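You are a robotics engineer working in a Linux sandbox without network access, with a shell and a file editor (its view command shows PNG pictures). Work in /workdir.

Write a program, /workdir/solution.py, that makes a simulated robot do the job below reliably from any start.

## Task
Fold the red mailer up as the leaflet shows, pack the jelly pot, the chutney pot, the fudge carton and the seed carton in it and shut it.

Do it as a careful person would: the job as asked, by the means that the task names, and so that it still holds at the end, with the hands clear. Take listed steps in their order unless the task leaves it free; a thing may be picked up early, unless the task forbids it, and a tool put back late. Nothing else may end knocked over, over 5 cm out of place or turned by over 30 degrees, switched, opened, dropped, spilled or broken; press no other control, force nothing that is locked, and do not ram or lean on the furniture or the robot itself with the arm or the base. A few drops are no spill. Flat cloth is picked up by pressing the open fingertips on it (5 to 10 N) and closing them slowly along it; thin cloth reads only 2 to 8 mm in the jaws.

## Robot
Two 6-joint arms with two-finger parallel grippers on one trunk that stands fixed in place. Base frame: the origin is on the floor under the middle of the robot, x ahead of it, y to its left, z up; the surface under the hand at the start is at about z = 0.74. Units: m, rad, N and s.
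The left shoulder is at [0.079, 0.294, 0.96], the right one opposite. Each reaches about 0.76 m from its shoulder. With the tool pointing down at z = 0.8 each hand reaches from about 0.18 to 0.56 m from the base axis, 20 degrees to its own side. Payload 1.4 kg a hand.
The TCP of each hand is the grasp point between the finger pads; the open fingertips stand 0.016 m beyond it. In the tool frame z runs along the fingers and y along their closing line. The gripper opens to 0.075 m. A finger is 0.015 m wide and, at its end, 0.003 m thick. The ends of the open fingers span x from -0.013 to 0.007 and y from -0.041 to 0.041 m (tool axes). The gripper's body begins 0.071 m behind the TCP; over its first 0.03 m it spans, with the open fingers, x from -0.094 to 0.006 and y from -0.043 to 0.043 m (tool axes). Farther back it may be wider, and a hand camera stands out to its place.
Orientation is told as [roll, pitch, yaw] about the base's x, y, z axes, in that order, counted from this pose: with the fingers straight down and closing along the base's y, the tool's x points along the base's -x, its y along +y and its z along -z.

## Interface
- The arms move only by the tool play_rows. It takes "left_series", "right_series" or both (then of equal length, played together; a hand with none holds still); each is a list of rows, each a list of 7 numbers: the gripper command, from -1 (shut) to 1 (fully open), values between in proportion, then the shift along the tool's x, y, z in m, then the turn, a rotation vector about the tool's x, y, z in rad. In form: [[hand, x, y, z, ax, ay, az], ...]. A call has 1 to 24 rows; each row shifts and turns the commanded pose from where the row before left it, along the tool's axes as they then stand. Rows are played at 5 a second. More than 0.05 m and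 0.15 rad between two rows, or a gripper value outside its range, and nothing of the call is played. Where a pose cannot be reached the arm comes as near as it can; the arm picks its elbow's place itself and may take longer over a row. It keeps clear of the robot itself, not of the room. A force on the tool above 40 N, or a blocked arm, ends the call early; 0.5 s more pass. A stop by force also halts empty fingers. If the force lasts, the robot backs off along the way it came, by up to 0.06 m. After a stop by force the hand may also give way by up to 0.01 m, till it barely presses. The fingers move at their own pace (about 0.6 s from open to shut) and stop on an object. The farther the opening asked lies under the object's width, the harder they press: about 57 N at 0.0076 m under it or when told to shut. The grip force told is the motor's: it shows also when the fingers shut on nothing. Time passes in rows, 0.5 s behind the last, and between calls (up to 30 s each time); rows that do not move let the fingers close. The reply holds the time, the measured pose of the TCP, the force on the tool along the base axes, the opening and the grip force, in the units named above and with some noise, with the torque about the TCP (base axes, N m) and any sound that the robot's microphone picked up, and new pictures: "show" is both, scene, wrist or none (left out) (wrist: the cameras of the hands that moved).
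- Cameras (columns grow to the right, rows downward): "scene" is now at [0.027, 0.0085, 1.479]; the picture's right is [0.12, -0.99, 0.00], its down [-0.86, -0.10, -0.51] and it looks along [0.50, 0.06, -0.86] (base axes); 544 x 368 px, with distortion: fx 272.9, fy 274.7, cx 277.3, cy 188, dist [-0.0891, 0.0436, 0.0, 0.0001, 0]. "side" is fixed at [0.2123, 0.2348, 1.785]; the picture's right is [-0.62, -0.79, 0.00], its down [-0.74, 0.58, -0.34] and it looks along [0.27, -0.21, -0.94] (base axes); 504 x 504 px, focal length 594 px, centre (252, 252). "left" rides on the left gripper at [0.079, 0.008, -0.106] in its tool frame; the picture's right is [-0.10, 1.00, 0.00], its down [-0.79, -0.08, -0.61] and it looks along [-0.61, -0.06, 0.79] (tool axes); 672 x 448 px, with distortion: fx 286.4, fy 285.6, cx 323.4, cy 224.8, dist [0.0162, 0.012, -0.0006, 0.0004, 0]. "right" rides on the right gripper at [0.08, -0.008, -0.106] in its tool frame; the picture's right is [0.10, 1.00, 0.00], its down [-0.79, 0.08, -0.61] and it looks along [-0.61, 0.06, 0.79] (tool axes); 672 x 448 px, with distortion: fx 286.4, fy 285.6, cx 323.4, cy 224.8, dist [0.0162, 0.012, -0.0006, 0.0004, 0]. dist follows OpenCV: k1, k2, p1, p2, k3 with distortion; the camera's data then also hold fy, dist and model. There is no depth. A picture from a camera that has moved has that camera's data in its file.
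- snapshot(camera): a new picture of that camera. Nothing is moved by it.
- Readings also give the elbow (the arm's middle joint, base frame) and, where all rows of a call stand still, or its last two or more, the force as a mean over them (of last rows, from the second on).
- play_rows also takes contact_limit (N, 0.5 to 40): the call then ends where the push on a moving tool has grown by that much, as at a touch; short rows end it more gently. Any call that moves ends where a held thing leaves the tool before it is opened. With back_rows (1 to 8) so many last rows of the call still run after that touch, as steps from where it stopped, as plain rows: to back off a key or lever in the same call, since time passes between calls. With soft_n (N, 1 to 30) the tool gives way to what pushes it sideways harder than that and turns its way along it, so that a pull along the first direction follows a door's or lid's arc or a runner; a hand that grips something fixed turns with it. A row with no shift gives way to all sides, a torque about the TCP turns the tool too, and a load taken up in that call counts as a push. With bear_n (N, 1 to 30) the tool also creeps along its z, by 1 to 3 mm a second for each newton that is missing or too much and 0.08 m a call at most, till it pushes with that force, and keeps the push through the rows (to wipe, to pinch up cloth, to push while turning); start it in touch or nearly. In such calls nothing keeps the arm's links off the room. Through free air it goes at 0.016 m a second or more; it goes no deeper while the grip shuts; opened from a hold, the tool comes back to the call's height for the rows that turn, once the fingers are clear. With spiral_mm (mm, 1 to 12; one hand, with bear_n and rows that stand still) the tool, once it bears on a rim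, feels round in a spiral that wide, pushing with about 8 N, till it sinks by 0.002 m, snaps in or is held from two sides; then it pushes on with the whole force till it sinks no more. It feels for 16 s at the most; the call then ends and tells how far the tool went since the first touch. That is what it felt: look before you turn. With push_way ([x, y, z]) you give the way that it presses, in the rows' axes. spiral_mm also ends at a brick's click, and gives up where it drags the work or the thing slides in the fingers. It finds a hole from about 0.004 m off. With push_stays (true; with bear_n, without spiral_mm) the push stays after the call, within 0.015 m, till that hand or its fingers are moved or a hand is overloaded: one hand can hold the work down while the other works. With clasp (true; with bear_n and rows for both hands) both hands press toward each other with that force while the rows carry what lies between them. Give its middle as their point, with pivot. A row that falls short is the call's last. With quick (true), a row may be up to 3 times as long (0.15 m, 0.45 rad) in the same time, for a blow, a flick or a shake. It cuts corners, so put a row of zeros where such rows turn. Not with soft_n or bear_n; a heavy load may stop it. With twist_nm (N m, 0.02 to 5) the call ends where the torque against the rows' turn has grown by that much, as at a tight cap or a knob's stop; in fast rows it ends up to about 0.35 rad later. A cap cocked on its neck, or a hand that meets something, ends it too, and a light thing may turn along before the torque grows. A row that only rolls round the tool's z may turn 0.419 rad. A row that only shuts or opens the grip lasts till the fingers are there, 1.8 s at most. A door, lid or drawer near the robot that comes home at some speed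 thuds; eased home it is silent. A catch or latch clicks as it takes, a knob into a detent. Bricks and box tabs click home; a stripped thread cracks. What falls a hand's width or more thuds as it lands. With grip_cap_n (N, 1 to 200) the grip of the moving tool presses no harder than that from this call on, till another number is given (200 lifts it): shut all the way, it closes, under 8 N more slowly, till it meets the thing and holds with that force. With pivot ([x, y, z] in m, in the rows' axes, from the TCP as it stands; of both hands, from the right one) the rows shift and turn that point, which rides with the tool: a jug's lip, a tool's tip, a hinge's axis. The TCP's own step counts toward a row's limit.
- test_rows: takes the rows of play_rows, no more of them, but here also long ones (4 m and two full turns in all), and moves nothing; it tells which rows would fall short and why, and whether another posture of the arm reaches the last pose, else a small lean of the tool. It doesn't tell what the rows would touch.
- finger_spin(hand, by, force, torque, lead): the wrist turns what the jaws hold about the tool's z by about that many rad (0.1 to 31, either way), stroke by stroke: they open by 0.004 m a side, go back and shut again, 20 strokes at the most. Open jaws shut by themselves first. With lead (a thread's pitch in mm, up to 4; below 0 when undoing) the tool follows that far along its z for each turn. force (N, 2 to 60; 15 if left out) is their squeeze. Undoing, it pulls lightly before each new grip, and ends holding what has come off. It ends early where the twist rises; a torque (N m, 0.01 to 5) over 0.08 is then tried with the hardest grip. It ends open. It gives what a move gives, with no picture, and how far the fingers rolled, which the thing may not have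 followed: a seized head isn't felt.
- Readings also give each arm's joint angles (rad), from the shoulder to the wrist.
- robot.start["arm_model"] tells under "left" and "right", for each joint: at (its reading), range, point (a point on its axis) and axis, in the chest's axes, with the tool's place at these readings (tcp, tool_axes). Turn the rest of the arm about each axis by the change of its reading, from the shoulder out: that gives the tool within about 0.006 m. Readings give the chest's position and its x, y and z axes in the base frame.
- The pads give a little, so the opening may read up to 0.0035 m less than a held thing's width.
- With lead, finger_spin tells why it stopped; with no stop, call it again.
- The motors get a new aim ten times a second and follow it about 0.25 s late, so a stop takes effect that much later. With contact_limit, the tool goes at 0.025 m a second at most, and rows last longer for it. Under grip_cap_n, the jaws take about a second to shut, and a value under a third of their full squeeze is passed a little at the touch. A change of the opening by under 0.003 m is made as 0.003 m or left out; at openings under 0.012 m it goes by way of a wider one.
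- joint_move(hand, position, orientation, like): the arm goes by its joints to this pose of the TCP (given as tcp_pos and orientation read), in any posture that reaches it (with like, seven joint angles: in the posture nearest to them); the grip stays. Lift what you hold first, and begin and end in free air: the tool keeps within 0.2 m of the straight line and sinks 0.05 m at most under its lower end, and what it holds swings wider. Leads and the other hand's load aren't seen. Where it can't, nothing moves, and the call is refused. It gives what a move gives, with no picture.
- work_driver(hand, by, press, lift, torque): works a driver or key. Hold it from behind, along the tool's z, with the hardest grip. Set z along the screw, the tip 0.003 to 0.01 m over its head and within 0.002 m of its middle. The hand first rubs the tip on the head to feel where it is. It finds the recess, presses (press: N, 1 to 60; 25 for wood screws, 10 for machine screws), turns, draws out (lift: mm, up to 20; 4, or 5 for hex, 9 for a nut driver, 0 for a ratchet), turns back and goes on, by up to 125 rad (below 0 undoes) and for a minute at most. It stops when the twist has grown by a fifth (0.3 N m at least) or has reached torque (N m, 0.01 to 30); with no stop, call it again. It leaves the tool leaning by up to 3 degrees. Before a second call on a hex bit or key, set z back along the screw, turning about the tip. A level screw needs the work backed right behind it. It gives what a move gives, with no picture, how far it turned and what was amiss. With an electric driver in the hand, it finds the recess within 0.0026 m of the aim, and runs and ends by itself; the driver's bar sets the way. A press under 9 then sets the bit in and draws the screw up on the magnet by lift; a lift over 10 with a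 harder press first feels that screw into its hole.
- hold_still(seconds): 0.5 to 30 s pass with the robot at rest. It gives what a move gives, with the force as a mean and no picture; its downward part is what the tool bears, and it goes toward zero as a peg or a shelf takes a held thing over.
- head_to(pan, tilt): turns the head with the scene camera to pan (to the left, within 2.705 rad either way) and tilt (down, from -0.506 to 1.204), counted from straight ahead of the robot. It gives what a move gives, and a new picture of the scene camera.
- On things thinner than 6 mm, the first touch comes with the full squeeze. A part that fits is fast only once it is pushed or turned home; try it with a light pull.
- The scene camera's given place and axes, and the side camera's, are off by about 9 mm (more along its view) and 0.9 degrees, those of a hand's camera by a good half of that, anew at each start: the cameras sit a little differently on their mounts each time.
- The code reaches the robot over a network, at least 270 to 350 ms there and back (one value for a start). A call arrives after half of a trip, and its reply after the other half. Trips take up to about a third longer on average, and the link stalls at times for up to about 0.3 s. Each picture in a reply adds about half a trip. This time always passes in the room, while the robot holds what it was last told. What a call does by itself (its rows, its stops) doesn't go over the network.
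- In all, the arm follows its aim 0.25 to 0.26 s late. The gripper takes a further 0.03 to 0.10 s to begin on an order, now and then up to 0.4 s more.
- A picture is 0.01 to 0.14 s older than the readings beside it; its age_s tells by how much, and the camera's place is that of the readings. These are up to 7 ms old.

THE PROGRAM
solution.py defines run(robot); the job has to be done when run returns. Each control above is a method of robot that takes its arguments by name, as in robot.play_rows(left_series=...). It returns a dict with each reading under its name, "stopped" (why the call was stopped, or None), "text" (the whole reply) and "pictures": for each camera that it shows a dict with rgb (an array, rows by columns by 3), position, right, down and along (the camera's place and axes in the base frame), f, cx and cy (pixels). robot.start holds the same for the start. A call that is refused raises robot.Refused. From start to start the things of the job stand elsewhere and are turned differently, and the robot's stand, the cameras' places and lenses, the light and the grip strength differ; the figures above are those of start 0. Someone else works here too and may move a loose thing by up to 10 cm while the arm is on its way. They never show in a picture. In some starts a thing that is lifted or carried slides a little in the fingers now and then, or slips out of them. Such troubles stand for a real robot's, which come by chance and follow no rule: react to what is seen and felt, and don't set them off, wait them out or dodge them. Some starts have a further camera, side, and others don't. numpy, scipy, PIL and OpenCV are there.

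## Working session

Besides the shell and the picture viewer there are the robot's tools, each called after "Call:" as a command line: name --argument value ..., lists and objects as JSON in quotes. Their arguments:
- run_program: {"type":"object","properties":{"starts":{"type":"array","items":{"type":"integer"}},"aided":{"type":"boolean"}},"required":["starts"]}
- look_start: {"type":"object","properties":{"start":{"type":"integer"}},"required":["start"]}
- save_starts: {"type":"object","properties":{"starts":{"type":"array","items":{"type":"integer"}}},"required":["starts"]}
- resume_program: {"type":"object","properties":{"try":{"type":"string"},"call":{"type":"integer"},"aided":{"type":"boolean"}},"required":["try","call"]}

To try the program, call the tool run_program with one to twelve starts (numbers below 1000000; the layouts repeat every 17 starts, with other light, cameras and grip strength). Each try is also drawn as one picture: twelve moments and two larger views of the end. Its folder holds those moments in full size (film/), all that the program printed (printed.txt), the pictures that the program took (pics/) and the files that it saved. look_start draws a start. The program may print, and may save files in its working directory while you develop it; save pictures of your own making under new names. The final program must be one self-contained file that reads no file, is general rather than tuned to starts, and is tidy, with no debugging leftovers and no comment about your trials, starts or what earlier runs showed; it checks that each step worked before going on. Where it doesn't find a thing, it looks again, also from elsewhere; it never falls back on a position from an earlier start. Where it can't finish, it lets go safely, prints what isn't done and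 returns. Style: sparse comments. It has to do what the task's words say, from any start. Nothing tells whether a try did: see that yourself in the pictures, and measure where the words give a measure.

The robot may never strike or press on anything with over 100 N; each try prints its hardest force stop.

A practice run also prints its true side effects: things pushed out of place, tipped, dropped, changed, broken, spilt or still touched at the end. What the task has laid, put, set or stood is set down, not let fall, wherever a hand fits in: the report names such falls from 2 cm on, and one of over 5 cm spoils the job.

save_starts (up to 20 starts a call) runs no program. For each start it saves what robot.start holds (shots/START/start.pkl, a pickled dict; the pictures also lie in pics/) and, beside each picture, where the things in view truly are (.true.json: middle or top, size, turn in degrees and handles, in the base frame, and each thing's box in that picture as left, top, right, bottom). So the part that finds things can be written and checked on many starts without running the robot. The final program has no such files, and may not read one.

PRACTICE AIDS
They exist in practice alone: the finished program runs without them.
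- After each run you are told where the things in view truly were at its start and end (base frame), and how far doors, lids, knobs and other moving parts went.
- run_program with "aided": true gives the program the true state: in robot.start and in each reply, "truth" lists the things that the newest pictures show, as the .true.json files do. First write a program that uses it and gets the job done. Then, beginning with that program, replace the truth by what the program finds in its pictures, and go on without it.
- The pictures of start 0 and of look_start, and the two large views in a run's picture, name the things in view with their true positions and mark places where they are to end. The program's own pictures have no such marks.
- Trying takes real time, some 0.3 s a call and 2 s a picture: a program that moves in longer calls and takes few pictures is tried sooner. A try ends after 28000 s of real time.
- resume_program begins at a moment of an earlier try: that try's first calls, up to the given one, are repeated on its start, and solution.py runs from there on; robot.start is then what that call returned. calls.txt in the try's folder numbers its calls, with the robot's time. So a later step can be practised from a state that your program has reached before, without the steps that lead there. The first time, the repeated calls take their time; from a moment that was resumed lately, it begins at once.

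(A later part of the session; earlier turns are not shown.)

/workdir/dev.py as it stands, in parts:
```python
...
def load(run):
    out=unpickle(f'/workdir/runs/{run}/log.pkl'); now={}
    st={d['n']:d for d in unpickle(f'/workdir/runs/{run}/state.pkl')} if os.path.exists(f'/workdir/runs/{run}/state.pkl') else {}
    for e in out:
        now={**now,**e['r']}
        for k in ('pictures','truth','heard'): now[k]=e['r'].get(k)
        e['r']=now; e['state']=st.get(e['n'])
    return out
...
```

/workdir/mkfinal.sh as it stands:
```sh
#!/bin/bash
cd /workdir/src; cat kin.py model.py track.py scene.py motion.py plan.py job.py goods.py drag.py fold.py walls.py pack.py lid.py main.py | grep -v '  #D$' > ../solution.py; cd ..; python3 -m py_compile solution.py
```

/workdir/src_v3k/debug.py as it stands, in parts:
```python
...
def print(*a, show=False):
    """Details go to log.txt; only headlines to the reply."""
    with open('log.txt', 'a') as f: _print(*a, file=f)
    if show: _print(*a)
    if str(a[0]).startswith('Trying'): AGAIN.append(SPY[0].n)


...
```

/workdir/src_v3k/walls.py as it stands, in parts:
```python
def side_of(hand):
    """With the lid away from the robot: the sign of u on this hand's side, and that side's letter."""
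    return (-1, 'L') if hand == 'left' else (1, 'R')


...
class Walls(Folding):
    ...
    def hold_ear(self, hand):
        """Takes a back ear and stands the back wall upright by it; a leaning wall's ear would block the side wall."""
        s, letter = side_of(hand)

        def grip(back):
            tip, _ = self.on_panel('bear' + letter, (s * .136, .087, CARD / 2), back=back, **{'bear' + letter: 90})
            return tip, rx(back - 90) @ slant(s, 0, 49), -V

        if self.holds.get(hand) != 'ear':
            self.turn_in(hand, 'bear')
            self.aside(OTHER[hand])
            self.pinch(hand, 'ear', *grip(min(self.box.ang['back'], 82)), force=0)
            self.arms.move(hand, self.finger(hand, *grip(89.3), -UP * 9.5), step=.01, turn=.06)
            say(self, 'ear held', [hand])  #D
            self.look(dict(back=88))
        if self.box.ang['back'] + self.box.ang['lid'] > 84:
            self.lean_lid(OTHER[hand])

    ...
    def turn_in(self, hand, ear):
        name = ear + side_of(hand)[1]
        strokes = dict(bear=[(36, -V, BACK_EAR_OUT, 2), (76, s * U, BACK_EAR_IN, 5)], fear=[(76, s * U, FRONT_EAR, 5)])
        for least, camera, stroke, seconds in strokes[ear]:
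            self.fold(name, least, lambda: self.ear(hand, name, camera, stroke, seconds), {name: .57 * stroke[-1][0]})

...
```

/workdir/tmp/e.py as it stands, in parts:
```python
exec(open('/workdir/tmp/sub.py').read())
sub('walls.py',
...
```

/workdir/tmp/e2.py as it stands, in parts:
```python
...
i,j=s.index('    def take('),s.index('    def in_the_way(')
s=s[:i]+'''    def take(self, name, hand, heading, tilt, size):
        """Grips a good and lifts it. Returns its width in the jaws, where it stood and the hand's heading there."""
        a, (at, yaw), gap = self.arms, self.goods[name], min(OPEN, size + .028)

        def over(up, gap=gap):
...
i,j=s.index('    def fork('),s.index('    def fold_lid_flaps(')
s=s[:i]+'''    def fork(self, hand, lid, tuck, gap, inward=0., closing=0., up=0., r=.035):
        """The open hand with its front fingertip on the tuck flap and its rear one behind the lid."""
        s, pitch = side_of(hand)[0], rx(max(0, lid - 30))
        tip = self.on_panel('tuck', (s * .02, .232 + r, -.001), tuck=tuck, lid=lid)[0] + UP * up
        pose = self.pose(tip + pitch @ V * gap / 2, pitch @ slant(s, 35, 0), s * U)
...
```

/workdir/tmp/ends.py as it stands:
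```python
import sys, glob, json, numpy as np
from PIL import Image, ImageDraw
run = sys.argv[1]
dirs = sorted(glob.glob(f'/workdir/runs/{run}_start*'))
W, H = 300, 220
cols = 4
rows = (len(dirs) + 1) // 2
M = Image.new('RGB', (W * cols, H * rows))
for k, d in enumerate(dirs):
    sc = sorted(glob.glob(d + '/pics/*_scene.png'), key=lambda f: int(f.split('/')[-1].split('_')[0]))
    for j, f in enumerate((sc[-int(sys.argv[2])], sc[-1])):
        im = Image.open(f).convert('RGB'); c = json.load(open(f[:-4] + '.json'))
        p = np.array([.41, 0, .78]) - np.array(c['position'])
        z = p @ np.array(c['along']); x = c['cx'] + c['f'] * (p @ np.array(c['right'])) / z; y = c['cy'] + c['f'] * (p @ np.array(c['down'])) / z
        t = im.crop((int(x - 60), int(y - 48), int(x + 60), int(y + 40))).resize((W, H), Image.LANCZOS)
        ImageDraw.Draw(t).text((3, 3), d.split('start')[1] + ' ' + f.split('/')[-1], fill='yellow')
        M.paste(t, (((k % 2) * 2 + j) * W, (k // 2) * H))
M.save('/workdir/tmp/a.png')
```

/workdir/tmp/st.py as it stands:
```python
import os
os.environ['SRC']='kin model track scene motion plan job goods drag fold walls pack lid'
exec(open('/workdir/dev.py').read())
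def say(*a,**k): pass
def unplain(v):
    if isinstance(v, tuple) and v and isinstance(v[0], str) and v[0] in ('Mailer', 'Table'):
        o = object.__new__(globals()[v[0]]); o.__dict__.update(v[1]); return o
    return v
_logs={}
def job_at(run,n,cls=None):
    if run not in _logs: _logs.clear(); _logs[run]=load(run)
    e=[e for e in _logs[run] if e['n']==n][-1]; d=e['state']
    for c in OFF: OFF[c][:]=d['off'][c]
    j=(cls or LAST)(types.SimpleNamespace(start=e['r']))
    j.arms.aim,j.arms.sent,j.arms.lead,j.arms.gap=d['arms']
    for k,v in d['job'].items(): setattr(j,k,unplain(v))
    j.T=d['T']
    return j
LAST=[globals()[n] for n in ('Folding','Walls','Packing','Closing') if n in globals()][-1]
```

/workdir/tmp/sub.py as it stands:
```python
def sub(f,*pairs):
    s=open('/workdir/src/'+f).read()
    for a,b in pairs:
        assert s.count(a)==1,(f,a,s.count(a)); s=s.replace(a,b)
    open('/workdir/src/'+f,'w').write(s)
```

```bash
cd /workdir && python3 - <<'EOF'
exec(open('/workdir/tmp/sub.py').read())
sub('walls.py', ("""        name = ear + side_of(hand)[1]
        strokes = dict(""", """        s, letter = side_of(hand)
        name = ear + letter
        strokes = dict("""))
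EOF
cat > tmp/globs.py <<'EOF'
# every global that the bytecode loads must exist
import dis, builtins, types, sys
src = open(sys.argv[1] if len(sys.argv) > 1 else '/workdir/solution.py').read(); code = compile(src, 'solution.py', 'exec'); g = {}; exec(code, g); bad = []
def walk(c):
    bad.extend((c.co_name, i.argval) for i in dis.get_instructions(c) if i.opname == 'LOAD_GLOBAL' and i.argval not in g and not hasattr(builtins, i.argval))
    for k in c.co_consts:
        if isinstance(k, types.CodeType): walk(k)
walk(code); print('undefined globals', bad); sys.exit(bool(bad))
EOF
python3 tmp/globs.py final_093.py; echo 'python3 tmp/globs.py' >> mkfinal.sh; echo 'python3 tmp/globs.py' >> mk2.sh; cat mkfinal.sh; ./mkfinal.sh; python3 tmp/undef.py; diff final_092.py solution.py
```

```text
undefined globals [('turn_in', 's'), ('turn_in', 's')]
#!/bin/bash
cd /workdir/src; cat kin.py model.py track.py scene.py motion.py plan.py job.py goods.py drag.py fold.py walls.py pack.py lid.py main.py | grep -v '  #D$' > ../solution.py; cd ..; python3 -m py_compile solution.py
python3 tmp/globs.py
undefined globals []
unused globals ['run']
unused methods []
unknown self attrs []
0a1,4
> """Folds a roll-end mailer from its flat blank, packs four goods in it and shuts it.
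> 
> A model of the mailer is fitted to the pictures after every step, and each step is repeated till it is seen to be done.
> """
4d7
< import numpy as np
5a9
> import numpy as np
24a29,36
> def sd(deg):
>     return np.sin(np.radians(deg))
> 
> 
> def cd(deg):
>     return np.cos(np.radians(deg))
> 
> 
238c250,251
< def place(F, panel, flat):
---
> def folded(F, panel, flat):
>     """Where points of the flat blank are, each on its panel."""
334c347
<     P, beyond, further = [place(F, panel, flat + d) for d in (0, .001 * out, .004 * np.cross(UP, out))]
---
>     P, beyond, further = [folded(F, panel, flat + d) for d in (0, .001 * out, .004 * np.cross(UP, out))]
413,414c426,427
<     sd = np.r_[list(free.values()), np.tile(OFF_SD, len(cameras)), np.tile(JITTER_SD, len(views))]
<     x, eye = np.zeros(len(sd)), np.eye(len(sd))
---
>     sigma = np.r_[list(free.values()), np.tile(OFF_SD, len(cameras)), np.tile(JITTER_SD, len(views))]
>     x, eye = np.zeros(len(sigma)), np.eye(len(sigma))
442,443c455,456
<             H, g = np.diag(1 / sd ** 2), x / sd ** 2
<             shapes = [(s, frames(s.ang)) for s in [mailer(x)] + [mailer(x + eye[j] * sd[j] * 1e-3) for j in range(n)]]
---
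>             H, g = np.diag(1 / sigma ** 2), x / sigma ** 2
>             shapes = [(s, frames(s.ang)) for s in [mailer(x)] + [mailer(x + eye[j] * sigma[j] * 1e-3) for j in range(n)]]
447c460
<                     P, *others = [s.world(place(F, e['panel'], e['flat'])) for s, F in shapes]
---
>                     P, *others = [s.world(folded(F, e['panel'], e['flat'])) for s, F in shapes]
450c463
<                     J = [miss(v, e, Q, *here) for Q in others] + [miss(v, e, P, *aim(i, x + eye[j] * sd[j] * 1e-3)) for j in own]
---
>                     J = [miss(v, e, Q, *here) for Q in others] + [miss(v, e, P, *aim(i, x + eye[j] * sigma[j] * 1e-3)) for j in own]
452c465
<                     J = (np.array(J) - r).T / (sd[own] * 1e-3)
---
>                     J = (np.array(J) - r).T / (sigma[own] * 1e-3)
459c472
<                 J = (np.array([tip_miss(v, x + eye[j] * sd[j] * 1e-3) for j in own]) - r).T / (sd[own] * 1e-3)
---
>                 J = (np.array([tip_miss(v, x + eye[j] * sigma[j] * 1e-3) for j in own]) - r).T / (sigma[own] * 1e-3)
685,692d697
< def sd(deg):
<     return np.sin(np.radians(deg))
< 
< 
< def cd(deg):
<     return np.cos(np.radians(deg))
< 
< 
1141a1147
> LOOKOUTS = ((.36, .42, .18, 90, 5, 90), (.5, .25, .18, 90, 15, 90), (.3, .2, .18, 90, 0, 90))
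1161,1162c1167
<         looks = [('scene', None)] + [(hand, (x, y, .18, 90, tilt, 90)) for x, y, tilt in ((.36, .42, 5), (.5, .25, 15), (.3, .2, 0)) for hand in SIDE]
<         for camera, place in looks:
---
>         for camera, place in [('scene', None)] + [(hand, place) for place in LOOKOUTS for hand in SIDE]:
1186c1191,1192
<                     out.append((min(room, .012) - 4e-5 * (abs(wrap(heading - radial, 180)) + abs(tilt - 20)) - .3 * (size - width), hand, heading, tilt, size))
---
>                     awkward = abs(wrap(heading - radial, 180)) + abs(tilt - 20)
>                     out.append((min(room, .012) - 4e-5 * awkward - .3 * (size - width), hand, heading, tilt, size))
1222c1228,1229
<         load = [(vec(x * (length + width - size), y * size, z * height) / 2 - p) @ R for x in (-1, 0, 1) for y in (-1, 0, 1) for z in (0, 2)]
---
>         half = vec(length + width - size, size, height) / 2
>         load = [(half * (x, y, z) - p) @ R for x in (-1, 0, 1) for y in (-1, 0, 1) for z in (0, 2)]
1234c1241,1242
<             a.move(hand, *over(spots[0], early + .005), *over(at, early + .005, early + .005, early - .002, early - .002), step=.008, carrying=True)
---
>             up, down = early + .005, early - .002
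>             a.move(hand, *over(spots[0], up), *over(at, up, up, down, down), step=.008, carrying=True)
1370c1378,1379
<         a.play({h: a.swing(h, ik(h, *pressing(h, p[0] + UP * .05))[0]) + [(*pressing(h, p[0] + UP * .03), 0)] * 2 for h, p in paths.items()})
---
>         a.play({h: a.swing(h, ik(h, *pressing(h, p[0] + UP * .05))[0]) + [(*pressing(h, p[0] + UP * .03), 0)] * 2
>                 for h, p in paths.items()})
1396a1406,1410
> def springing(stages):
>     """The stages of a stroke that the flap may follow as it springs back."""
>     return [stage for stage in stages if stage[0] > stages[-1][0] / 2 - 22]
> 
> 
1451c1465
<         self.arms.move(hand, *[self.at_flap(hand, name, at, *stage) for stage in stages[::-1] if stage[0] > stages[-1][0] / 2 - 22], step=.02)
---
>         self.arms.move(hand, *[self.at_flap(hand, name, at, *stage) for stage in springing(stages)[::-1]], step=.02)
1463c1477,1478
<             return self.pushing(hand, self.pad(V, near, tip, 11 - 1.2 * angle), tip, -along * (V * cd(angle) + UP * sd(angle)) - down * UP)
---
>             force = -along * (V * cd(angle) + UP * sd(angle)) - down * UP
>             return self.pushing(hand, self.pad(V, near, tip, 11 - 1.2 * angle), tip, force)
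1588c1603,1604
< FRONT_EAR = ((-45, 30, 15), (-20, 30, 15), (0, 30, 15), (22, 30, 12), (45, 30, 8), (68, 28, 5), (90, 25, 3), (112, 22, 0), (133, 20, 0), (152, 20, 0))
---
> FRONT_EAR = ((-45, 30, 15), (-20, 30, 15), (0, 30, 15), (22, 30, 12), (45, 30, 8), (68, 28, 5),
>              (90, 25, 3), (112, 22, 0), (133, 20, 0), (152, 20, 0))
1665,1666c1681,1684
<         self.until(lambda: np.linalg.norm((self.box.o - HOME)[:2] * (1, .6)) < within and abs(wrap(self.box.yaw + 90, 180)) < 400 * within,
<                    self.turn, 'the mailer does not come into place', angles)
---
>         def there():
>             return np.linalg.norm((self.box.o - HOME)[:2] * (1, .6)) < within and abs(wrap(self.box.yaw + 90, 180)) < 400 * within
> 
>         self.until(there, self.turn, 'the mailer does not come into place', angles)
1685c1703
<         last = next(stage for stage in stages if stage[0] > stages[-1][0] / 2 - 22)
---
>         last = springing(stages)[0]
1690a1709
>         name = ear + letter
1693c1712
<             self.fold(ear + letter, least, lambda: self.ear(hand, ear + letter, camera, stroke, seconds), {ear + letter: .57 * stroke[-1][0]})
---
>             self.fold(name, least, lambda: self.ear(hand, name, camera, stroke, seconds), {name: .57 * stroke[-1][0]})
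1763c1782,1783
<             return self.pushing(hand, self.pad(s * U, -V, tip, min(55, 69 - .45 * angle), OPEN, 10 + angle / 5), tip, force * (UP * cd(angle) - s * U * sd(angle)))
---
>             pose = self.pad(s * U, -V, tip, min(55, 69 - .45 * angle), OPEN, 10 + angle / 5)
>             return self.pushing(hand, pose, tip, force * (UP * cd(angle) - s * U * sd(angle)))
1860c1880,1881
<         grid = np.stack(np.broadcast_arrays(np.arange(-.09, .09, cell)[:, None], np.arange(-.056, .056, cell), CARD + GOODS[name][0][2]), -1)
---
>         us, vs = np.arange(-.09, .09, cell), np.arange(-.056, .056, cell)
>         grid = np.stack(np.broadcast_arrays(us[:, None], vs, CARD + GOODS[name][0][2]), -1)
1904a1926,1927
> # Wedging the tuck flap: the lid's angle and the flap's, the opening, and the push on the flap and on the lid.
> WEDGE = ((0, 85, .053, 2.5), (0, 100, .053, 4.5), (0, 100, .035, 4.5), (0, 114, .035, 6.5), (15, 114, .035, 6, 1), (30, 114, .035, 5, 2))
2000c2023
<         for lid, *stage in ((0, 85, .053, 2.5), (0, 100, .053, 4.5), (0, 100, .035, 4.5), (0, 114, .035, 6.5), (15, 114, .035, 6, 1), (30, 114, .035, 5, 2)):
---
>         for lid, *stage in WEDGE:
2012c2035,2036
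<             a.move(hand, *[self.pushing(hand, (hinge + turn @ (p - hinge), turn @ R), m.local(goal), rx(lid) @ vec(0, -closing, -2))] * 2, step=.01)
---
>             pose = self.pushing(hand, (hinge + turn @ (p - hinge), turn @ R), m.local(goal), rx(lid) @ vec(0, -closing, -2))
>             a.move(hand, pose, pose, step=.01)
```

```bash
cd /workdir && cat tmp/mc.out | cut -c1-260 | grep -v '^no way aside' | grep -v 'ok.*\[\]$'; grep -c ' ok ' tmp/mc.out; n=$(python3 -c "
import pickle,glob
for f in glob.glob('/workdir/runs/071_start221/mark_*.pkl'):
    m=pickle.load(open(f,'rb'))
    if m['mark']=='ends': print(m['n'])"); timeout 500 python3 tmp/mock.py 071_start221 $n ends 2>&1 | tail -20
```

```text
4 ok parks 3 drags 2 cpu 32   [('self', 'drag/drag_toward/drag_toward', np.float64(-0.015))]
7 ok parks 3 drags 2 cpu 34   [('self', 'drag/drag_toward/drag_toward', np.float64(-0.016))]
13 ok parks 1 drags 2 cpu 37   [('self', 'drag/drag_toward/drag_toward', np.float64(-0.0))]
16 ok parks 2 drags 2 cpu 62   [('self', 'drag/drag_toward/drag_toward', np.float64(-0.02))]
17 ok parks 3 drags 1 cpu 41   [('self', 'drag/drag_toward/drag_toward', np.float64(-0.001))]
25 ok parks 3 drags 1 cpu 32   [('self', 'drag/drag_toward/drag_toward', np.float64(-0.02))]
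25
ends 126 223s cpu 5 | ears 283 494s cpu 6 | sides 429 715s cpu 3 | pack 523 897s cpu 7 | flaps 617 1050s cpu 1 | shut 652 1117s cpu 2 | aside 654 1120s cpu 0 | 
   ('self', 'left', 'raise_back_wall/bend/push_flap') 0.002 5
   ('self', 'left', 'end_walls/raise_back_wall/bend') 0.002 5
   ('self', 'right', 'ear/bend/push_flap') -0.006 5
   ('self', 'right', 'turn_in/ear/bend') -0.006 5
   ('self', 'left', 'ear/bend/push_flap') -0.006 5
   ('self', 'left', 'turn_in/ear/bend') -0.006 5
   ('self', 'right', 'seat/seat/press') -0.003 12
   ('self', 'right', 'seat/press/settle') -0.000 12
   ('self', 'right', 'seat/seat/let_go') -0.004 12
   ('self', 'right', 'fold_lid_flaps/turn_tuck/let_go') -0.003 0
   ('self', 'left', 'mock/shut_lid/shut') -0.003 5
   ('self', 'right', 'mock/shut_lid/shut') 0.002 5
```

```bash
cd /workdir && cp solution.py final_094.py && rm -rf src_v3k && cp -r src src_v3k && rm final_093.py
```

```text
(no output)
```

Call:
run_program --starts '[327,328,329,330,331,332,333,334,335,336]'

```text
start 327: the program ran to its end; ended at 1460 s after 766 calls; force stops 0; side effects: none; picture: runs/094_start327/film.png
truly, at the start (base frame, m): red mailer middle [0.489, 0.062, 0.741], turned -40.0 degrees; jelly pot middle [0.388, 0.514, 0.756], turned -126.0 degrees; red mailer inside top [0.492, 0.065, 0.743], turned -40.0 degrees; chutney pot middle [0.501, 0.368, 0.756], turned -58.0 degrees; fudge carton middle [0.686, -0.193, 0.75], turned 161.0 degrees; seed carton middle [0.458, -0.266, 0.749], turned 65.0 degrees; red mailer left inner wall middle [0.338, 0.188, 0.741], turned to 0.0 degrees (shut 90.0, open 0.0); red mailer left wall top middle [0.363, 0.168, 0.741], turned to 0.0 degrees (shut 90.0, open 0.0);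 red mailer front wall middle [0.432, -0.006, 0.741], turned to 0.0 degrees (shut 90.0, open 0.0); red mailer left outer wall middle [0.388, 0.147, 0.741], turned to -0.0 degrees (shut 90.0, open 0.0); red mailer left front ear middle [0.337, 0.076, 0.741], turned to -0.0 degrees (shut 90.0, open 0.0); red mailer left back ear middle [0.448, 0.209, 0.741], turned to 0.0 degrees (shut 90.0, open 0.0); red mailer right front ear middle [0.53, -0.086, 0.741], turned to -0.0 degrees (shut 90.0, open 0.0); red mailer left lid wing middle [0.515, 0.269, 0.741], turned to 0.0 degrees (shut 90.0, open 0.0); red mailer right outer wall middle [0.59, -0.024, 0.741], turned to -0.0 degrees (shut 90.0, open 0.0); red mailer back wall middle [0.546, 0.129, 0.741], turned to -0.0 degrees (shut 90.0, open 0.0)
truly, at the end (base frame, m): red mailer middle [0.398, -0.004, 0.741], turned -85.0 degrees; jelly pot middle [0.425, 0.048, 0.759], turned -162.0 degrees; red mailer inside top [0.402, -0.003, 0.743], turned -85.0 degrees; chutney pot middle [0.377, 0.046, 0.759], turned -61.0 degrees; fudge carton middle [0.406, 0.001, 0.753], turned -175.0 degrees; seed carton middle [0.404, -0.057, 0.752], turned 5.0 degrees
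truly, parts that move: red mailer left inner wall turns from 90 (shut) to 0 (open) degrees: 0 at the start, 0 to 109.6 on the way, 87.4 at the end; red mailer left wall top turns from 90 (shut) to 0 (open) degrees: 0 at the start, 0 to 98.6 on the way, 91.9 at the end; red mailer front wall turns from 90 (shut) to 0 (open) degrees: 0 at the start, 0 to 146.3 on the way, 89.2 at the end; red mailer left outer wall turns from 90 (shut) to 0 (open) degrees: -0 at the start, -0.1 to 90.3 on the way, 89.5 at the end; red mailer left front ear turns from 90 (shut) to 0 (open) degrees: -0 at the start, -27.8 to 166 on the way, 89.5 at the end; red mailer left back ear turns from 90 (shut) to 0 (open) degrees: 0 at the start, -6.5 to 151.4 on the way, 89.5 at the end; red mailer right front ear turns from 90 (shut) to 0 (open) degrees: -0 at the start, -27.8 to 167.7 on the way, 89.5 at the end; red mailer left lid wing turns from 90 (shut) to 0 (open) degrees: 0 at the start, 0 to 164.6 on the way, 96.6 at the end
Trying again: the jelly pot is no longer where it was
The mailer is folded, packed and shut.

start 328: the program ran to its end; ended at 1424 s after 748 calls; force stops 0; side effects: none; picture: runs/094_start328/film.png
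truly, at the start (base frame, m): red mailer middle [0.462, -0.146, 0.741], turned -68.0 degrees; jelly pot middle [0.492, 0.144, 0.756], turned 25.0 degrees; red mailer inside top [0.466, -0.144, 0.743], turned -68.0 degrees; chutney pot middle [0.449, 0.257, 0.756], turned 133.0 degrees; fudge carton middle [0.631, -0.511, 0.75], turned 178.0 degrees; seed carton middle [0.49, -0.484, 0.749], turned 171.0 degrees; red mailer right front ear middle [0.43, -0.295, 0.741], turned to -0.0 degrees (shut 90.0, open 0.0); red mailer left inner wall middle [0.388, 0.037, 0.741], turned to 0.0 degrees (shut 90.0, open 0.0)
truly, at the end (base frame, m): red mailer middle [0.423, -0.007, 0.741], turned -88.0 degrees; jelly pot middle [0.449, 0.039, 0.759], turned 48.0 degrees; red mailer inside top [0.427, -0.007, 0.743], turned -88.0 degrees; chutney pot middle [0.404, 0.044, 0.759], turned 141.0 degrees; fudge carton middle [0.429, -0.006, 0.753], turned -178.0 degrees; seed carton middle [0.43, -0.059, 0.752], turned -178.0 degrees
truly, parts that move: red mailer right front ear turns from 90 (shut) to 0 (open) degrees: -0 at the start, -35 to 165.4 on the way, 89.6 at the end; red mailer left inner wall turns from 90 (shut) to 0 (open) degrees: 0 at the start, 0 to 108.5 on the way, 87.1 at the end; red mailer right inner wall turns from 90 (shut) to 0 (open) degrees: 0 at the start, 0 to 107.9 on the way, 87.1 at the end; red mailer right wall top turns from 90 (shut) to 0 (open) degrees: 0 at the start, 0 to 98.9 on the way, 92.1 at the end; red mailer right outer wall turns from 90 (shut) to 0 (open) degrees: -0 at the start, -0.1 to 90.3 on the way, 89.5 at the end; red mailer front wall turns from 90 (shut) to 0 (open) degrees: 0 at the start, 0 to 148.5 on the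 way, 89.4 at the end; red mailer left wall top turns from 90 (shut) to 0 (open) degrees: 0 at the start, 0 to 99.1 on the way, 92.2 at the end; red mailer left outer wall turns from 90 (shut) to 0 (open) degrees: -0 at the start, -0.2 to 90.3 on the way, 89.5 at the end
Trying again: the jelly pot is no longer where it was
The mailer is folded, packed and shut.

start 329: the program ran to its end; ended at 1430 s after 780 calls; force stops 0; side effects: none; picture: runs/094_start329/film.png
truly, at the start (base frame, m): red mailer middle [0.374, -0.029, 0.741], turned -16.0 degrees; jelly pot middle [0.271, 0.426, 0.756], turned 10.0 degrees; red mailer inside top [0.376, -0.025, 0.743], turned -16.0 degrees; chutney pot middle [0.572, 0.205, 0.756], turned -62.0 degrees; fudge carton middle [0.546, -0.358, 0.75], turned -146.0 degrees; seed carton middle [0.356, -0.229, 0.749], turned 65.0 degrees; red mailer left lid wing middle [0.314, 0.171, 0.741], turned to 0.0 degrees (shut 90.0, open 0.0); red mailer front wall middle [0.35, -0.113, 0.741], turned to 0.0 degrees (shut 90.0, open 0.0); red mailer lid middle [0.423, 0.139, 0.741], turned to -0.0 degrees (shut 90.0, open 0.0); red mailer tuck flap middle [0.446, 0.218, 0.741], turned to -0.0 degrees (shut 90.0, open 0.0); red mailer left back ear middle [0.277, 0.089, 0.741], turned to 0.0 degrees (shut 90.0, open 0.0); red mailer right front ear middle [0.472, -0.147, 0.741], turned to -0.0 degrees (shut 90.0, open 0.0); red mailer back wall middle [0.399, 0.056, 0.741], turned to -0.0 degrees (shut 90.0, open 0.0); red mailer left front ear middle [0.229, -0.077, 0.741], turned to -0.0 degrees (shut 90.0, open 0.0); red mailer right outer wall middle [0.502, -0.065, 0.741], turned to -0.0 degrees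 (shut 90.0, open 0.0); red mailer right lid wing middle [0.532, 0.109, 0.741], turned to 0.0 degrees (shut 90.0, open 0.0)
truly, at the end (base frame, m): red mailer middle [0.425, 0.01, 0.741], turned -84.0 degrees; jelly pot middle [0.455, 0.058, 0.759], turned -56.0 degrees; red mailer inside top [0.429, 0.01, 0.743], turned -84.0 degrees; chutney pot middle [0.41, 0.062, 0.759], turned -47.0 degrees; fudge carton middle [0.431, 0.008, 0.753], turned -174.0 degrees; seed carton middle [0.432, -0.041, 0.752], turned 6.0 degrees
truly, parts that move: red mailer left lid wing turns from 90 (shut) to 0 (open) degrees: 0 at the start, 0 to 165.7 on the way, 97.8 at the end; red mailer front wall turns from 90 (shut) to 0 (open) degrees: 0 at the start, 0 to 145.8 on the way, 89.3 at the end; red mailer lid turns from 90 (shut) to 0 (open) degrees: -0 at the start, -34.1 to 91.2 on the way, 91.2 at the end; red mailer tuck flap turns from 90 (shut) to 0 (open) degrees: -0 at the start, -2.2 to 116.4 on the way, 88.4 at the end; red mailer left back ear turns from 90 (shut) to 0 (open) degrees: 0 at the start, -9.5 to 150.4 on the way, 89.5 at the end; red mailer right front ear turns from 90 (shut) to 0 (open) degrees: -0 at the start, -26.4 to 167.1 on the way, 89.5 at the end; red mailer back wall turns from 90 (shut) to 0 (open) degrees: -0 at the start, -0 to 140.5 on the way, 91.1 at the end; red mailer left front ear turns from 90 (shut) to 0 (open) degrees: -0 at the start, -26.4 to 166.8 on the way, 89.5 at the end
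Trying again: stopped in row 3 (right hand): the held thing left the tool
The mailer is folded, packed and shut.

start 330: the program ran to its end; ended at 1419 s after 774 calls; force stops 0; side effects: none; picture: runs/094_start330/film.png
truly, at the start (base frame, m): red mailer middle [0.453, 0.082, 0.741], turned -34.0 degrees; jelly pot middle [0.418, 0.341, 0.756], turned 16.0 degrees; red mailer inside top [0.455, 0.086, 0.743], turned -34.0 degrees; chutney pot middle [0.311, 0.334, 0.756], turned 78.0 degrees; fudge carton middle [0.571, -0.339, 0.75], turned 98.0 degrees; seed carton middle [0.513, -0.135, 0.749], turned -3.0 degrees; red mailer left inner wall middle [0.291, 0.193, 0.741], turned to 0.0 degrees (shut 90.0, open 0.0); red mailer left wall top middle [0.317, 0.175, 0.741], turned to 0.0 degrees (shut 90.0, open 0.0); red mailer left outer wall middle [0.344, 0.157, 0.741], turned to -0.0 degrees (shut 90.0, open 0.0); red mailer left back ear middle [0.398, 0.225, 0.741], turned to 0.0 degrees (shut 90.0, open 0.0); red mailer left front ear middle [0.3, 0.082, 0.741], turned to -0.0 degrees (shut 90.0, open 0.0); red mailer left lid wing middle [0.458, 0.291, 0.741], turned to 0.0 degrees (shut 90.0, open 0.0); red mailer back wall middle [0.503, 0.155, 0.741], turned to -0.0 degrees (shut 90.0, open 0.0); red mailer lid middle [0.551, 0.226, 0.741], turned to -0.0 degrees (shut 90.0, open 0.0); red mailer front wall middle [0.404, 0.01, 0.741], turned to 0.0 degrees (shut 90.0, open 0.0); red mailer tuck flap middle [0.598, 0.295, 0.741], turned to -0.0 degrees (shut 90.0, open 0.0)
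truly, at the end (base frame, m): red mailer middle [0.403, -0.005, 0.741], turned -87.0 degrees; jelly pot middle [0.43, 0.043, 0.759], turned 14.0 degrees; red mailer inside top [0.407, -0.005, 0.743], turned -87.0 degrees; chutney pot middle [0.386, 0.044, 0.759], turned 61.0 degrees; fudge carton middle [0.404, -0.008, 0.753], turned -177.0 degrees; seed carton middle [0.404, -0.06, 0.752], turned 3.0 degrees
truly, parts that move: red mailer left inner wall turns from 90 (shut) to 0 (open) degrees: 0 at the start, 0 to 109.2 on the way, 87.5 at the end; red mailer left wall top turns from 90 (shut) to 0 (open) degrees: 0 at the start, 0 to 98.5 on the way, 91.8 at the end; red mailer left outer wall turns from 90 (shut) to 0 (open) degrees: -0 at the start, -0 to 90.4 on the way, 89.5 at the end; red mailer left back ear turns from 90 (shut) to 0 (open) degrees: 0 at the start, -6.9 to 151.4 on the way, 89.5 at the end; red mailer left front ear turns from 90 (shut) to 0 (open) degrees: -0 at the start, -29.9 to 169.2 on the way, 89.5 at the end; red mailer left lid wing turns from 90 (shut) to 0 (open) degrees: 0 at the start, 0 to 165.4 on the way, 96.4 at the end; red mailer back wall turns from 90 (shut) to 0 (open) degrees: -0 at the start, -0.1 to 139.3 on the way, 91.2 at the end; red mailer lid turns from 90 (shut) to 0 (open) degrees: -0 at the start, -39.6 to 91.1 on the way, 91.1 at the end
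The mailer is folded, packed and shut.

start 331: the program ran to its end; ended at 1509 s after 765 calls; force stops 0; side effects: none; picture: runs/094_start331/film.png
truly, at the start (base frame, m): red mailer middle [0.421, 0.074, 0.741], turned -48.0 degrees; jelly pot middle [0.365, 0.292, 0.756], turned -144.0 degrees; red mailer inside top [0.424, 0.077, 0.743], turned -48.0 degrees; chutney pot middle [0.322, 0.499, 0.756], turned 95.0 degrees; fudge carton middle [0.319, -0.263, 0.75], turned -34.0 degrees; seed carton middle [0.497, -0.318, 0.749], turned -112.0 degrees; red mailer front wall middle [0.356, 0.016, 0.741], turned to 0.0 degrees (shut 90.0, open 0.0); red mailer right front ear middle [0.44, -0.078, 0.741], turned to -0.0 degrees (shut 90.0, open 0.0); red mailer left back ear middle [0.402, 0.226, 0.741], turned to 0.0 degrees (shut 90.0, open 0.0); red mailer left wall top middle [0.312, 0.197, 0.741], turned to 0.0 degrees (shut 90.0, open 0.0); red mailer left outer wall middle [0.333, 0.173, 0.741], turned to -0.0 degrees (shut 90.0, open 0.0); red mailer left inner wall middle [0.29, 0.221, 0.741], turned to 0.0 degrees (shut 90.0, open 0.0); red mailer left lid wing middle [0.477, 0.276, 0.741], turned to 0.0 degrees (shut 90.0, open 0.0); red mailer left front ear middle [0.273, 0.111, 0.741], turned to -0.0 degrees (shut 90.0, open 0.0); red mailer back wall middle [0.487, 0.133, 0.741], turned to -0.0 degrees (shut 90.0, open 0.0); red mailer right outer wall middle [0.51, -0.025, 0.741], turned to -0.0 degrees (shut 90.0, open 0.0)
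truly, at the end (base frame, m): red mailer middle [0.407, -0.014, 0.741], turned -85.0 degrees; jelly pot middle [0.434, 0.033, 0.759], turned -138.0 degrees; seed carton middle [0.417, -0.068, 0.752], turned -176.0 degrees
truly, parts that move: red mailer front wall turns from 90 (shut) to 0 (open) degrees: 0 at the start, 0 to 139.8 on the way, 89.2 at the end; red mailer right front ear turns from 90 (shut) to 0 (open) degrees: -0 at the start, -10.6 to 167.5 on the way, 89.5 at the end; red mailer left back ear turns from 90 (shut) to 0 (open) degrees: 0 at the start, -6.4 to 151.3 on the way, 89.5 at the end; red mailer left wall top turns from 90 (shut) to 0 (open) degrees: 0 at the start, -0.1 to 97.2 on the way, 79.8 at the end; red mailer left outer wall turns from 90 (shut) to 0 (open) degrees: -0 at the start, -0 to 90.4 on the way, 89.6 at the end; red mailer left inner wall turns from 90 (shut) to 0 (open) degrees: 0 at the start, 0 to 108.9 on the way, 99.4 at the end; red mailer left lid wing turns from 90 (shut) to 0 (open) degrees: 0 at the start, 0 to 160.2 on the way, 94.6 at the end; red mailer left front ear turns from 90 (shut) to 0 (open) degrees: -0 at the start, -10.6 to 166.7 on the way, 89.5 at the end
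The mailer is folded, packed and shut.

start 332: the program ran to its end; ended at 1330 s after 727 calls; force stops 0; side effects: none; picture: runs/094_start332/film.png
truly, at the start (base frame, m): red mailer middle [0.377, -0.114, 0.741], turned -80.0 degrees; jelly pot middle [0.328, 0.328, 0.756], turned -15.0 degrees; red mailer inside top [0.381, -0.114, 0.743], turned -80.0 degrees; chutney pot middle [0.538, 0.393, 0.756], turned 62.0 degrees; fudge carton middle [0.326, -0.467, 0.75], turned 87.0 degrees; seed carton middle [0.398, -0.538, 0.749], turned -38.0 degrees; red mailer right front ear middle [0.314, -0.253, 0.741], turned to -0.0 degrees (shut 90.0, open 0.0); red mailer right outer wall middle [0.4, -0.245, 0.741], turned to -0.0 degrees (shut 90.0, open 0.0); red mailer right wall top middle [0.406, -0.277, 0.741], turned to 0.0 degrees (shut 90.0, open 0.0); red mailer right inner wall middle [0.412, -0.308, 0.741], turned to 0.0 degrees (shut 90.0, open 0.0); red mailer front wall middle [0.291, -0.13, 0.741], turned to 0.0 degrees (shut 90.0, open 0.0); red mailer left front ear middle [0.27, -0.005, 0.741], turned to -0.0 degrees (shut 90.0, open 0.0); red mailer left inner wall middle [0.343, 0.079, 0.741], turned to 0.0 degrees (shut 90.0, open 0.0); red mailer left wall top middle [0.349, 0.048, 0.741], turned to 0.0 degrees (shut 90.0, open 0.0); red mailer right back ear middle [0.485, -0.223, 0.741], turned to 0.0 degrees (shut 90.0, open 0.0); red mailer left outer wall middle [0.354, 0.016, 0.741], turned to -0.0 degrees (shut 90.0, open 0.0)
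truly, at the end (base frame, m): red mailer middle [0.408, 0.001, 0.741], turned -86.0 degrees; jelly pot middle [0.433, 0.048, 0.759], turned -17.0 degrees; red mailer inside top [0.412, 0.001, 0.743], turned -86.0 degrees; chutney pot middle [0.386, 0.053, 0.759], turned 55.0 degrees; fudge carton middle [0.406, -0.002, 0.753], turned -176.0 degrees; seed carton middle [0.414, -0.052, 0.752], turned 3.0 degrees
truly, parts that move: red mailer right front ear turns from 90 (shut) to 0 (open) degrees: -0 at the start, -25.6 to 168.8 on the way, 89.5 at the end; red mailer right outer wall turns from 90 (shut) to 0 (open) degrees: -0 at the start, -0 to 90.4 on the way, 89.5 at the end; red mailer right wall top turns from 90 (shut) to 0 (open) degrees: 0 at the start, 0 to 99.1 on the way, 93 at the end; red mailer right inner wall turns from 90 (shut) to 0 (open) degrees: 0 at the start, 0 to 107 on the way, 86.2 at the end; red mailer front wall turns from 90 (shut) to 0 (open) degrees: 0 at the start, 0 to 145.5 on the way, 89.4 at the end; red mailer left front ear turns from 90 (shut) to 0 (open) degrees: -0 at the start, -25.6 to 166.5 on the way, 89.5 at the end; red mailer left inner wall turns from 90 (shut) to 0 (open) degrees: 0 at the start, 0 to 108.9 on the way, 87.3 at the end; red mailer left wall top turns from 90 (shut) to 0 (open) degrees: 0 at the start, 0 to 98.9 on the way, 92 at the end
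The mailer is folded, packed and shut.

start 333: the program ran to its end; ended at 1393 s after 758 calls; force stops 0; side effects: none; picture: runs/094_start333/film.png
truly, at the start (base frame, m): red mailer middle [0.437, -0.013, 0.741], turned 50.0 degrees; jelly pot middle [0.406, 0.418, 0.756], turned 8.0 degrees; red mailer inside top [0.434, -0.01, 0.743], turned 50.0 degrees; chutney pot middle [0.604, 0.245, 0.756], turned -125.0 degrees; fudge carton middle [0.552, -0.2, 0.75], turned -102.0 degrees; seed carton middle [0.404, -0.371, 0.749], turned 85.0 degrees; red mailer left outer wall middle [0.352, -0.115, 0.741], turned to -0.0 degrees (shut 90.0, open 0.0); red mailer left wall top middle [0.331, -0.14, 0.741], turned to 0.0 degrees (shut 90.0, open 0.0); red mailer left back ear middle [0.289, -0.054, 0.741], turned to 0.0 degrees (shut 90.0, open 0.0); red mailer left inner wall middle [0.311, -0.164, 0.741], turned to 0.0 degrees (shut 90.0, open 0.0); red mailer left front ear middle [0.423, -0.165, 0.741], turned to -0.0 degrees (shut 90.0, open 0.0); red mailer left lid wing middle [0.229, 0.013, 0.741], turned to 0.0 degrees (shut 90.0, open 0.0); red mailer back wall middle [0.369, 0.044, 0.741], turned to -0.0 degrees (shut 90.0, open 0.0); red mailer front wall middle [0.504, -0.069, 0.741], turned to 0.0 degrees (shut 90.0, open 0.0); red mailer lid middle [0.303, 0.099, 0.741], turned to -0.0 degrees (shut 90.0, open 0.0); red mailer tuck flap middle [0.239, 0.152, 0.741], turned to -0.0 degrees (shut 90.0, open 0.0)
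truly, at the end (base frame, m): red mailer middle [0.418, 0.001, 0.741], turned -89.0 degrees; jelly pot middle [0.445, 0.049, 0.759], turned -9.0 degrees; red mailer inside top [0.422, 0.001, 0.743], turned -89.0 degrees; chutney pot middle [0.4, 0.055, 0.759], turned -116.0 degrees; seed carton middle [0.421, -0.052, 0.752], turned -180.0 degrees
truly, parts that move: red mailer left outer wall turns from 90 (shut) to 0 (open) degrees: -0 at the start, -0 to 90.4 on the way, 89.5 at the end; red mailer left wall top turns from 90 (shut) to 0 (open) degrees: 0 at the start, 0 to 99.1 on the way, 92 at the end; red mailer left back ear turns from 90 (shut) to 0 (open) degrees: 0 at the start, -7.4 to 151.8 on the way, 89.5 at the end; red mailer left inner wall turns from 90 (shut) to 0 (open) degrees: 0 at the start, 0 to 109.3 on the way, 87.3 at the end; red mailer left front ear turns from 90 (shut) to 0 (open) degrees: -0 at the start, -23.5 to 164.8 on the way, 89.5 at the end; red mailer left lid wing turns from 90 (shut) to 0 (open) degrees: 0 at the start, -2 to 167.5 on the way, 98.6 at the end; red mailer back wall turns from 90 (shut) to 0 (open) degrees: -0 at the start, -0 to 139.6 on the way, 91.1 at the end; red mailer front wall turns from 90 (shut) to 0 (open) degrees: 0 at the start, 0 to 144.8 on the way, 89.3 at the end
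The mailer is folded, packed and shut.

start 334: the program ran to its end; ended at 1486 s after 808 calls; force stops 1, the hardest at 40 N; side effects: none; picture: runs/094_start334/film.png
truly, at the start (base frame, m): red mailer middle [0.336, 0.114, 0.741], turned -88.0 degrees; jelly pot middle [0.248, 0.305, 0.756], turned -34.0 degrees; red mailer inside top [0.34, 0.114, 0.743], turned -88.0 degrees; chutney pot middle [0.571, 0.255, 0.756], turned -123.0 degrees; fudge carton middle [0.343, -0.198, 0.75], turned 40.0 degrees; seed carton middle [0.302, -0.301, 0.749], turned -172.0 degrees; red mailer left outer wall middle [0.331, 0.247, 0.741], turned to -0.0 degrees (shut 90.0, open 0.0); red mailer left wall top middle [0.33, 0.279, 0.741], turned to 0.0 degrees (shut 90.0, open 0.0); red mailer left front ear middle [0.244, 0.237, 0.741], turned to -0.0 degrees (shut 90.0, open 0.0); red mailer left inner wall middle [0.328, 0.311, 0.741], turned to 0.0 degrees (shut 90.0, open 0.0); red mailer left back ear middle [0.418, 0.244, 0.741], turned to 0.0 degrees (shut 90.0, open 0.0); red mailer front wall middle [0.248, 0.111, 0.741], turned to 0.0 degrees (shut 90.0, open 0.0); red mailer back wall middle [0.424, 0.118, 0.741], turned to -0.0 degrees (shut 90.0, open 0.0); red mailer right front ear middle [0.254, -0.015, 0.741], turned to -0.0 degrees (shut 90.0, open 0.0); red mailer right wall top middle [0.342, -0.05, 0.741], turned to 0.0 degrees (shut 90.0, open 0.0); red mailer right outer wall middle [0.341, -0.018, 0.741], turned to -0.0 degrees (shut 90.0, open 0.0)
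truly, at the end (base frame, m): red mailer middle [0.404, -0.012, 0.741], turned -86.0 degrees; jelly pot middle [0.433, 0.038, 0.759], turned -71.0 degrees; chutney pot middle [0.387, 0.04, 0.759], turned -112.0 degrees
truly, parts that move: red mailer left outer wall turns from 90 (shut) to 0 (open) degrees: -0 at the start, -0 to 90.4 on the way, 89.5 at the end; red mailer left wall top turns from 90 (shut) to 0 (open) degrees: 0 at the start, 0 to 99.1 on the way, 91.8 at the end; red mailer left front ear turns from 90 (shut) to 0 (open) degrees: -0 at the start, -29.6 to 163.8 on the way, 89.5 at the end; red mailer left inner wall turns from 90 (shut) to 0 (open) degrees: 0 at the start, 0 to 108.9 on the way, 87.5 at the end; red mailer left back ear turns from 90 (shut) to 0 (open) degrees: 0 at the start, -6.8 to 151.2 on the way, 89.5 at the end; red mailer front wall turns from 90 (shut) to 0 (open) degrees: 0 at the start, 0 to 147.3 on the way, 89.1 at the end; red mailer back wall turns from 90 (shut) to 0 (open) degrees: -0 at the start, -0.1 to 139.3 on the way, 91.3 at the end; red mailer right front ear turns from 90 (shut) to 0 (open) degrees: -0 at the start, -29.6 to 168.7 on the way, 89.5 at the end
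The mailer is folded, packed and shut.

start 335: the program ran to its end; ended at 1331 s after 721 calls; force stops 0; side effects: none; picture: runs/094_start335/film.png
truly, at the start (base frame, m): red mailer middle [0.317, 0.119, 0.741], turned -105.0 degrees; jelly pot middle [0.342, 0.572, 0.756], turned 47.0 degrees; red mailer inside top [0.321, 0.118, 0.743], turned -105.0 degrees; chutney pot middle [0.319, 0.477, 0.756], turned -28.0 degrees; fudge carton middle [0.293, -0.172, 0.75], turned -124.0 degrees; seed carton middle [0.414, -0.138, 0.749], turned -97.0 degrees; red mailer right outer wall middle [0.282, -0.009, 0.741], turned to -0.0 degrees (shut 90.0, open 0.0); red mailer right wall top middle [0.273, -0.04, 0.741], turned to 0.0 degrees (shut 90.0, open 0.0); red mailer right inner wall middle [0.265, -0.071, 0.741], turned to 0.0 degrees (shut 90.0, open 0.0); red mailer right front ear middle [0.2, 0.02, 0.741], turned to -0.0 degrees (shut 90.0, open 0.0); red mailer right back ear middle [0.367, -0.026, 0.741], turned to 0.0 degrees (shut 90.0, open 0.0); red mailer front wall middle [0.232, 0.142, 0.741], turned to 0.0 degrees (shut 90.0, open 0.0); red mailer back wall middle [0.402, 0.095, 0.741], turned to -0.0 degrees (shut 90.0, open 0.0); red mailer left front ear middle [0.267, 0.263, 0.741], turned to -0.0 degrees (shut 90.0, open 0.0); red mailer left inner wall middle [0.369, 0.308, 0.741], turned to 0.0 degrees (shut 90.0, open 0.0); red mailer left wall top middle [0.361, 0.278, 0.741], turned to 0.0 degrees (shut 90.0, open 0.0)
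truly, at the end (base frame, m): red mailer middle [0.399, 0.0, 0.741], turned -85.0 degrees; jelly pot middle [0.429, 0.046, 0.759], turned 8.0 degrees; red mailer inside top [0.403, 0.0, 0.743], turned -85.0 degrees; chutney pot middle [0.379, 0.05, 0.759], turned -72.0 degrees; fudge carton middle [0.401, -0.004, 0.753], turned -175.0 degrees; seed carton middle [0.404, -0.054, 0.752], turned -175.0 degrees; dolly peg middle [0.231, -0.916, 0.748], turned -92.0 degrees
truly, parts that move: red mailer right outer wall turns from 90 (shut) to 0 (open) degrees: -0 at the start, -0 to 90 on the way, 89.5 at the end; red mailer right wall top turns from 90 (shut) to 0 (open) degrees: 0 at the start, -0.1 to 98.5 on the way, 93 at the end; red mailer right inner wall turns from 90 (shut) to 0 (open) degrees: 0 at the start, 0 to 103.8 on the way, 86.3 at the end; red mailer right front ear turns from 90 (shut) to 0 (open) degrees: -0 at the start, -27.1 to 170.1 on the way, 89.5 at the end; red mailer right back ear turns from 90 (shut) to 0 (open) degrees: 0 at the start, -9.4 to 150.7 on the way, 89.5 at the end; red mailer front wall turns from 90 (shut) to 0 (open) degrees: 0 at the start, 0 to 146 on the way, 89.2 at the end; red mailer back wall turns from 90 (shut) to 0 (open) degrees: -0 at the start, -0 to 140.5 on the way, 91.2 at the end; red mailer left front ear turns from 90 (shut) to 0 (open) degrees: -0 at the start, -27.1 to 165.9 on the way, 89.5 at the end
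The mailer is folded, packed and shut.

start 336: the program ran to its end; ended at 1454 s after 749 calls; force stops 0; side effects: none; picture: runs/094_start336/film.png
truly, at the start (base frame, m): red mailer middle [0.439, -0.123, 0.741], turned -133.0 degrees; jelly pot middle [0.378, 0.131, 0.756], turned 4.0 degrees; red mailer inside top [0.442, -0.126, 0.743], turned -133.0 degrees; chutney pot middle [0.608, 0.267, 0.756], turned -154.0 degrees; fudge carton middle [0.437, -0.521, 0.75], turned -129.0 degrees; seed carton middle [0.508, -0.425, 0.749], turned 116.0 degrees; red mailer right back ear middle [0.417, -0.275, 0.741], turned to 0.0 degrees (shut 90.0, open 0.0); red mailer right wall top middle [0.327, -0.245, 0.741], turned to 0.0 degrees (shut 90.0, open 0.0); red mailer right outer wall middle [0.349, -0.221, 0.741], turned to -0.0 degrees (shut 90.0, open 0.0); red mailer right inner wall middle [0.306, -0.268, 0.741], turned to 0.0 degrees (shut 90.0, open 0.0); red mailer right lid wing middle [0.491, -0.326, 0.741], turned to 0.0 degrees (shut 90.0, open 0.0); red mailer front wall middle [0.375, -0.064, 0.741], turned to 0.0 degrees (shut 90.0, open 0.0); red mailer right front ear middle [0.29, -0.157, 0.741], turned to -0.0 degrees (shut 90.0, open 0.0); red mailer back wall middle [0.504, -0.183, 0.741], turned to -0.0 degrees (shut 90.0, open 0.0); red mailer left front ear middle [0.461, 0.028, 0.741], turned to -0.0 degrees (shut 90.0, open 0.0); red mailer lid middle [0.567, -0.242, 0.741], turned to -0.0 degrees (shut 90.0, open 0.0)
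truly, at the end (base frame, m): red mailer middle [0.395, -0.002, 0.741], turned -86.0 degrees; red mailer inside top [0.399, -0.002, 0.743], turned -86.0 degrees; chutney pot middle [0.381, 0.053, 0.759], turned -142.0 degrees; fudge carton middle [0.397, -0.001, 0.753], turned 3.0 degrees; seed carton middle [0.406, -0.054, 0.752], turned -177.0 degrees
truly, parts that move: red mailer right back ear turns from 90 (shut) to 0 (open) degrees: 0 at the start, -6.3 to 149.4 on the way, 89.5 at the end; red mailer right wall top turns from 90 (shut) to 0 (open) degrees: 0 at the start, 0 to 99 on the way, 93.2 at the end; red mailer right outer wall turns from 90 (shut) to 0 (open) degrees: -0 at the start, -0 to 90.3 on the way, 89.5 at the end; red mailer right inner wall turns from 90 (shut) to 0 (open) degrees: 0 at the start, 0 to 109.2 on the way, 86 at the end; red mailer right lid wing turns from 90 (shut) to 0 (open) degrees: 0 at the start, 0 to 163.9 on the way, 96.8 at the end; red mailer front wall turns from 90 (shut) to 0 (open) degrees: 0 at the start, 0 to 146.7 on the way, 89.2 at the end; red mailer right front ear turns from 90 (shut) to 0 (open) degrees: -0 at the start, -27.9 to 165.8 on the way, 89.5 at the end; red mailer back wall turns from 90 (shut) to 0 (open) degrees: -0 at the start, -0 to 138.7 on the way, 91.2 at the end
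The mailer is folded, packed and shut.
```

```bash
cd /workdir; python3 tmp/ends.py 094 9; head -c 600 runs/094_start331/calls.txt; echo; grep -n -i "click\|stopped\|limit" runs/094_start331/calls.txt | head; grep -n -i "stopped\|limit" runs/094_start334/calls.txt | head -5
```

```text
1 3.6 s play_rows
2 8.5 s play_rows
3 10.0 s head_to
4 10.5 s snapshot
5 15.1 s play_rows
6 15.5 s snapshot
7 19.8 s play_rows
8 20.1 s snapshot
9 22.4 s play_rows
10 22.8 s snapshot
11 26.1 s play_rows
12 26.5 s snapshot
13 29.0 s play_rows
14 29.3 s snapshot
15 32.1 s play_rows
16 32.5 s snapshot
17 35.4 s play_rows
18 35.8 s snapshot
19 38.1 s play_rows
20 38.5 s snapshot
21 40.8 s play_rows
22 41.1 s snapshot
23 44.4 s play_rows
24 44.8 s snapshot
25 47.5 s play_rows
26 47.8 s snapshot
27 51.2 s play_rows
28 51.6 s snapshot
29 57.3 s play_rows
30 61.4 s play_rows
31 61.8 s snapshot
32 66.2
```

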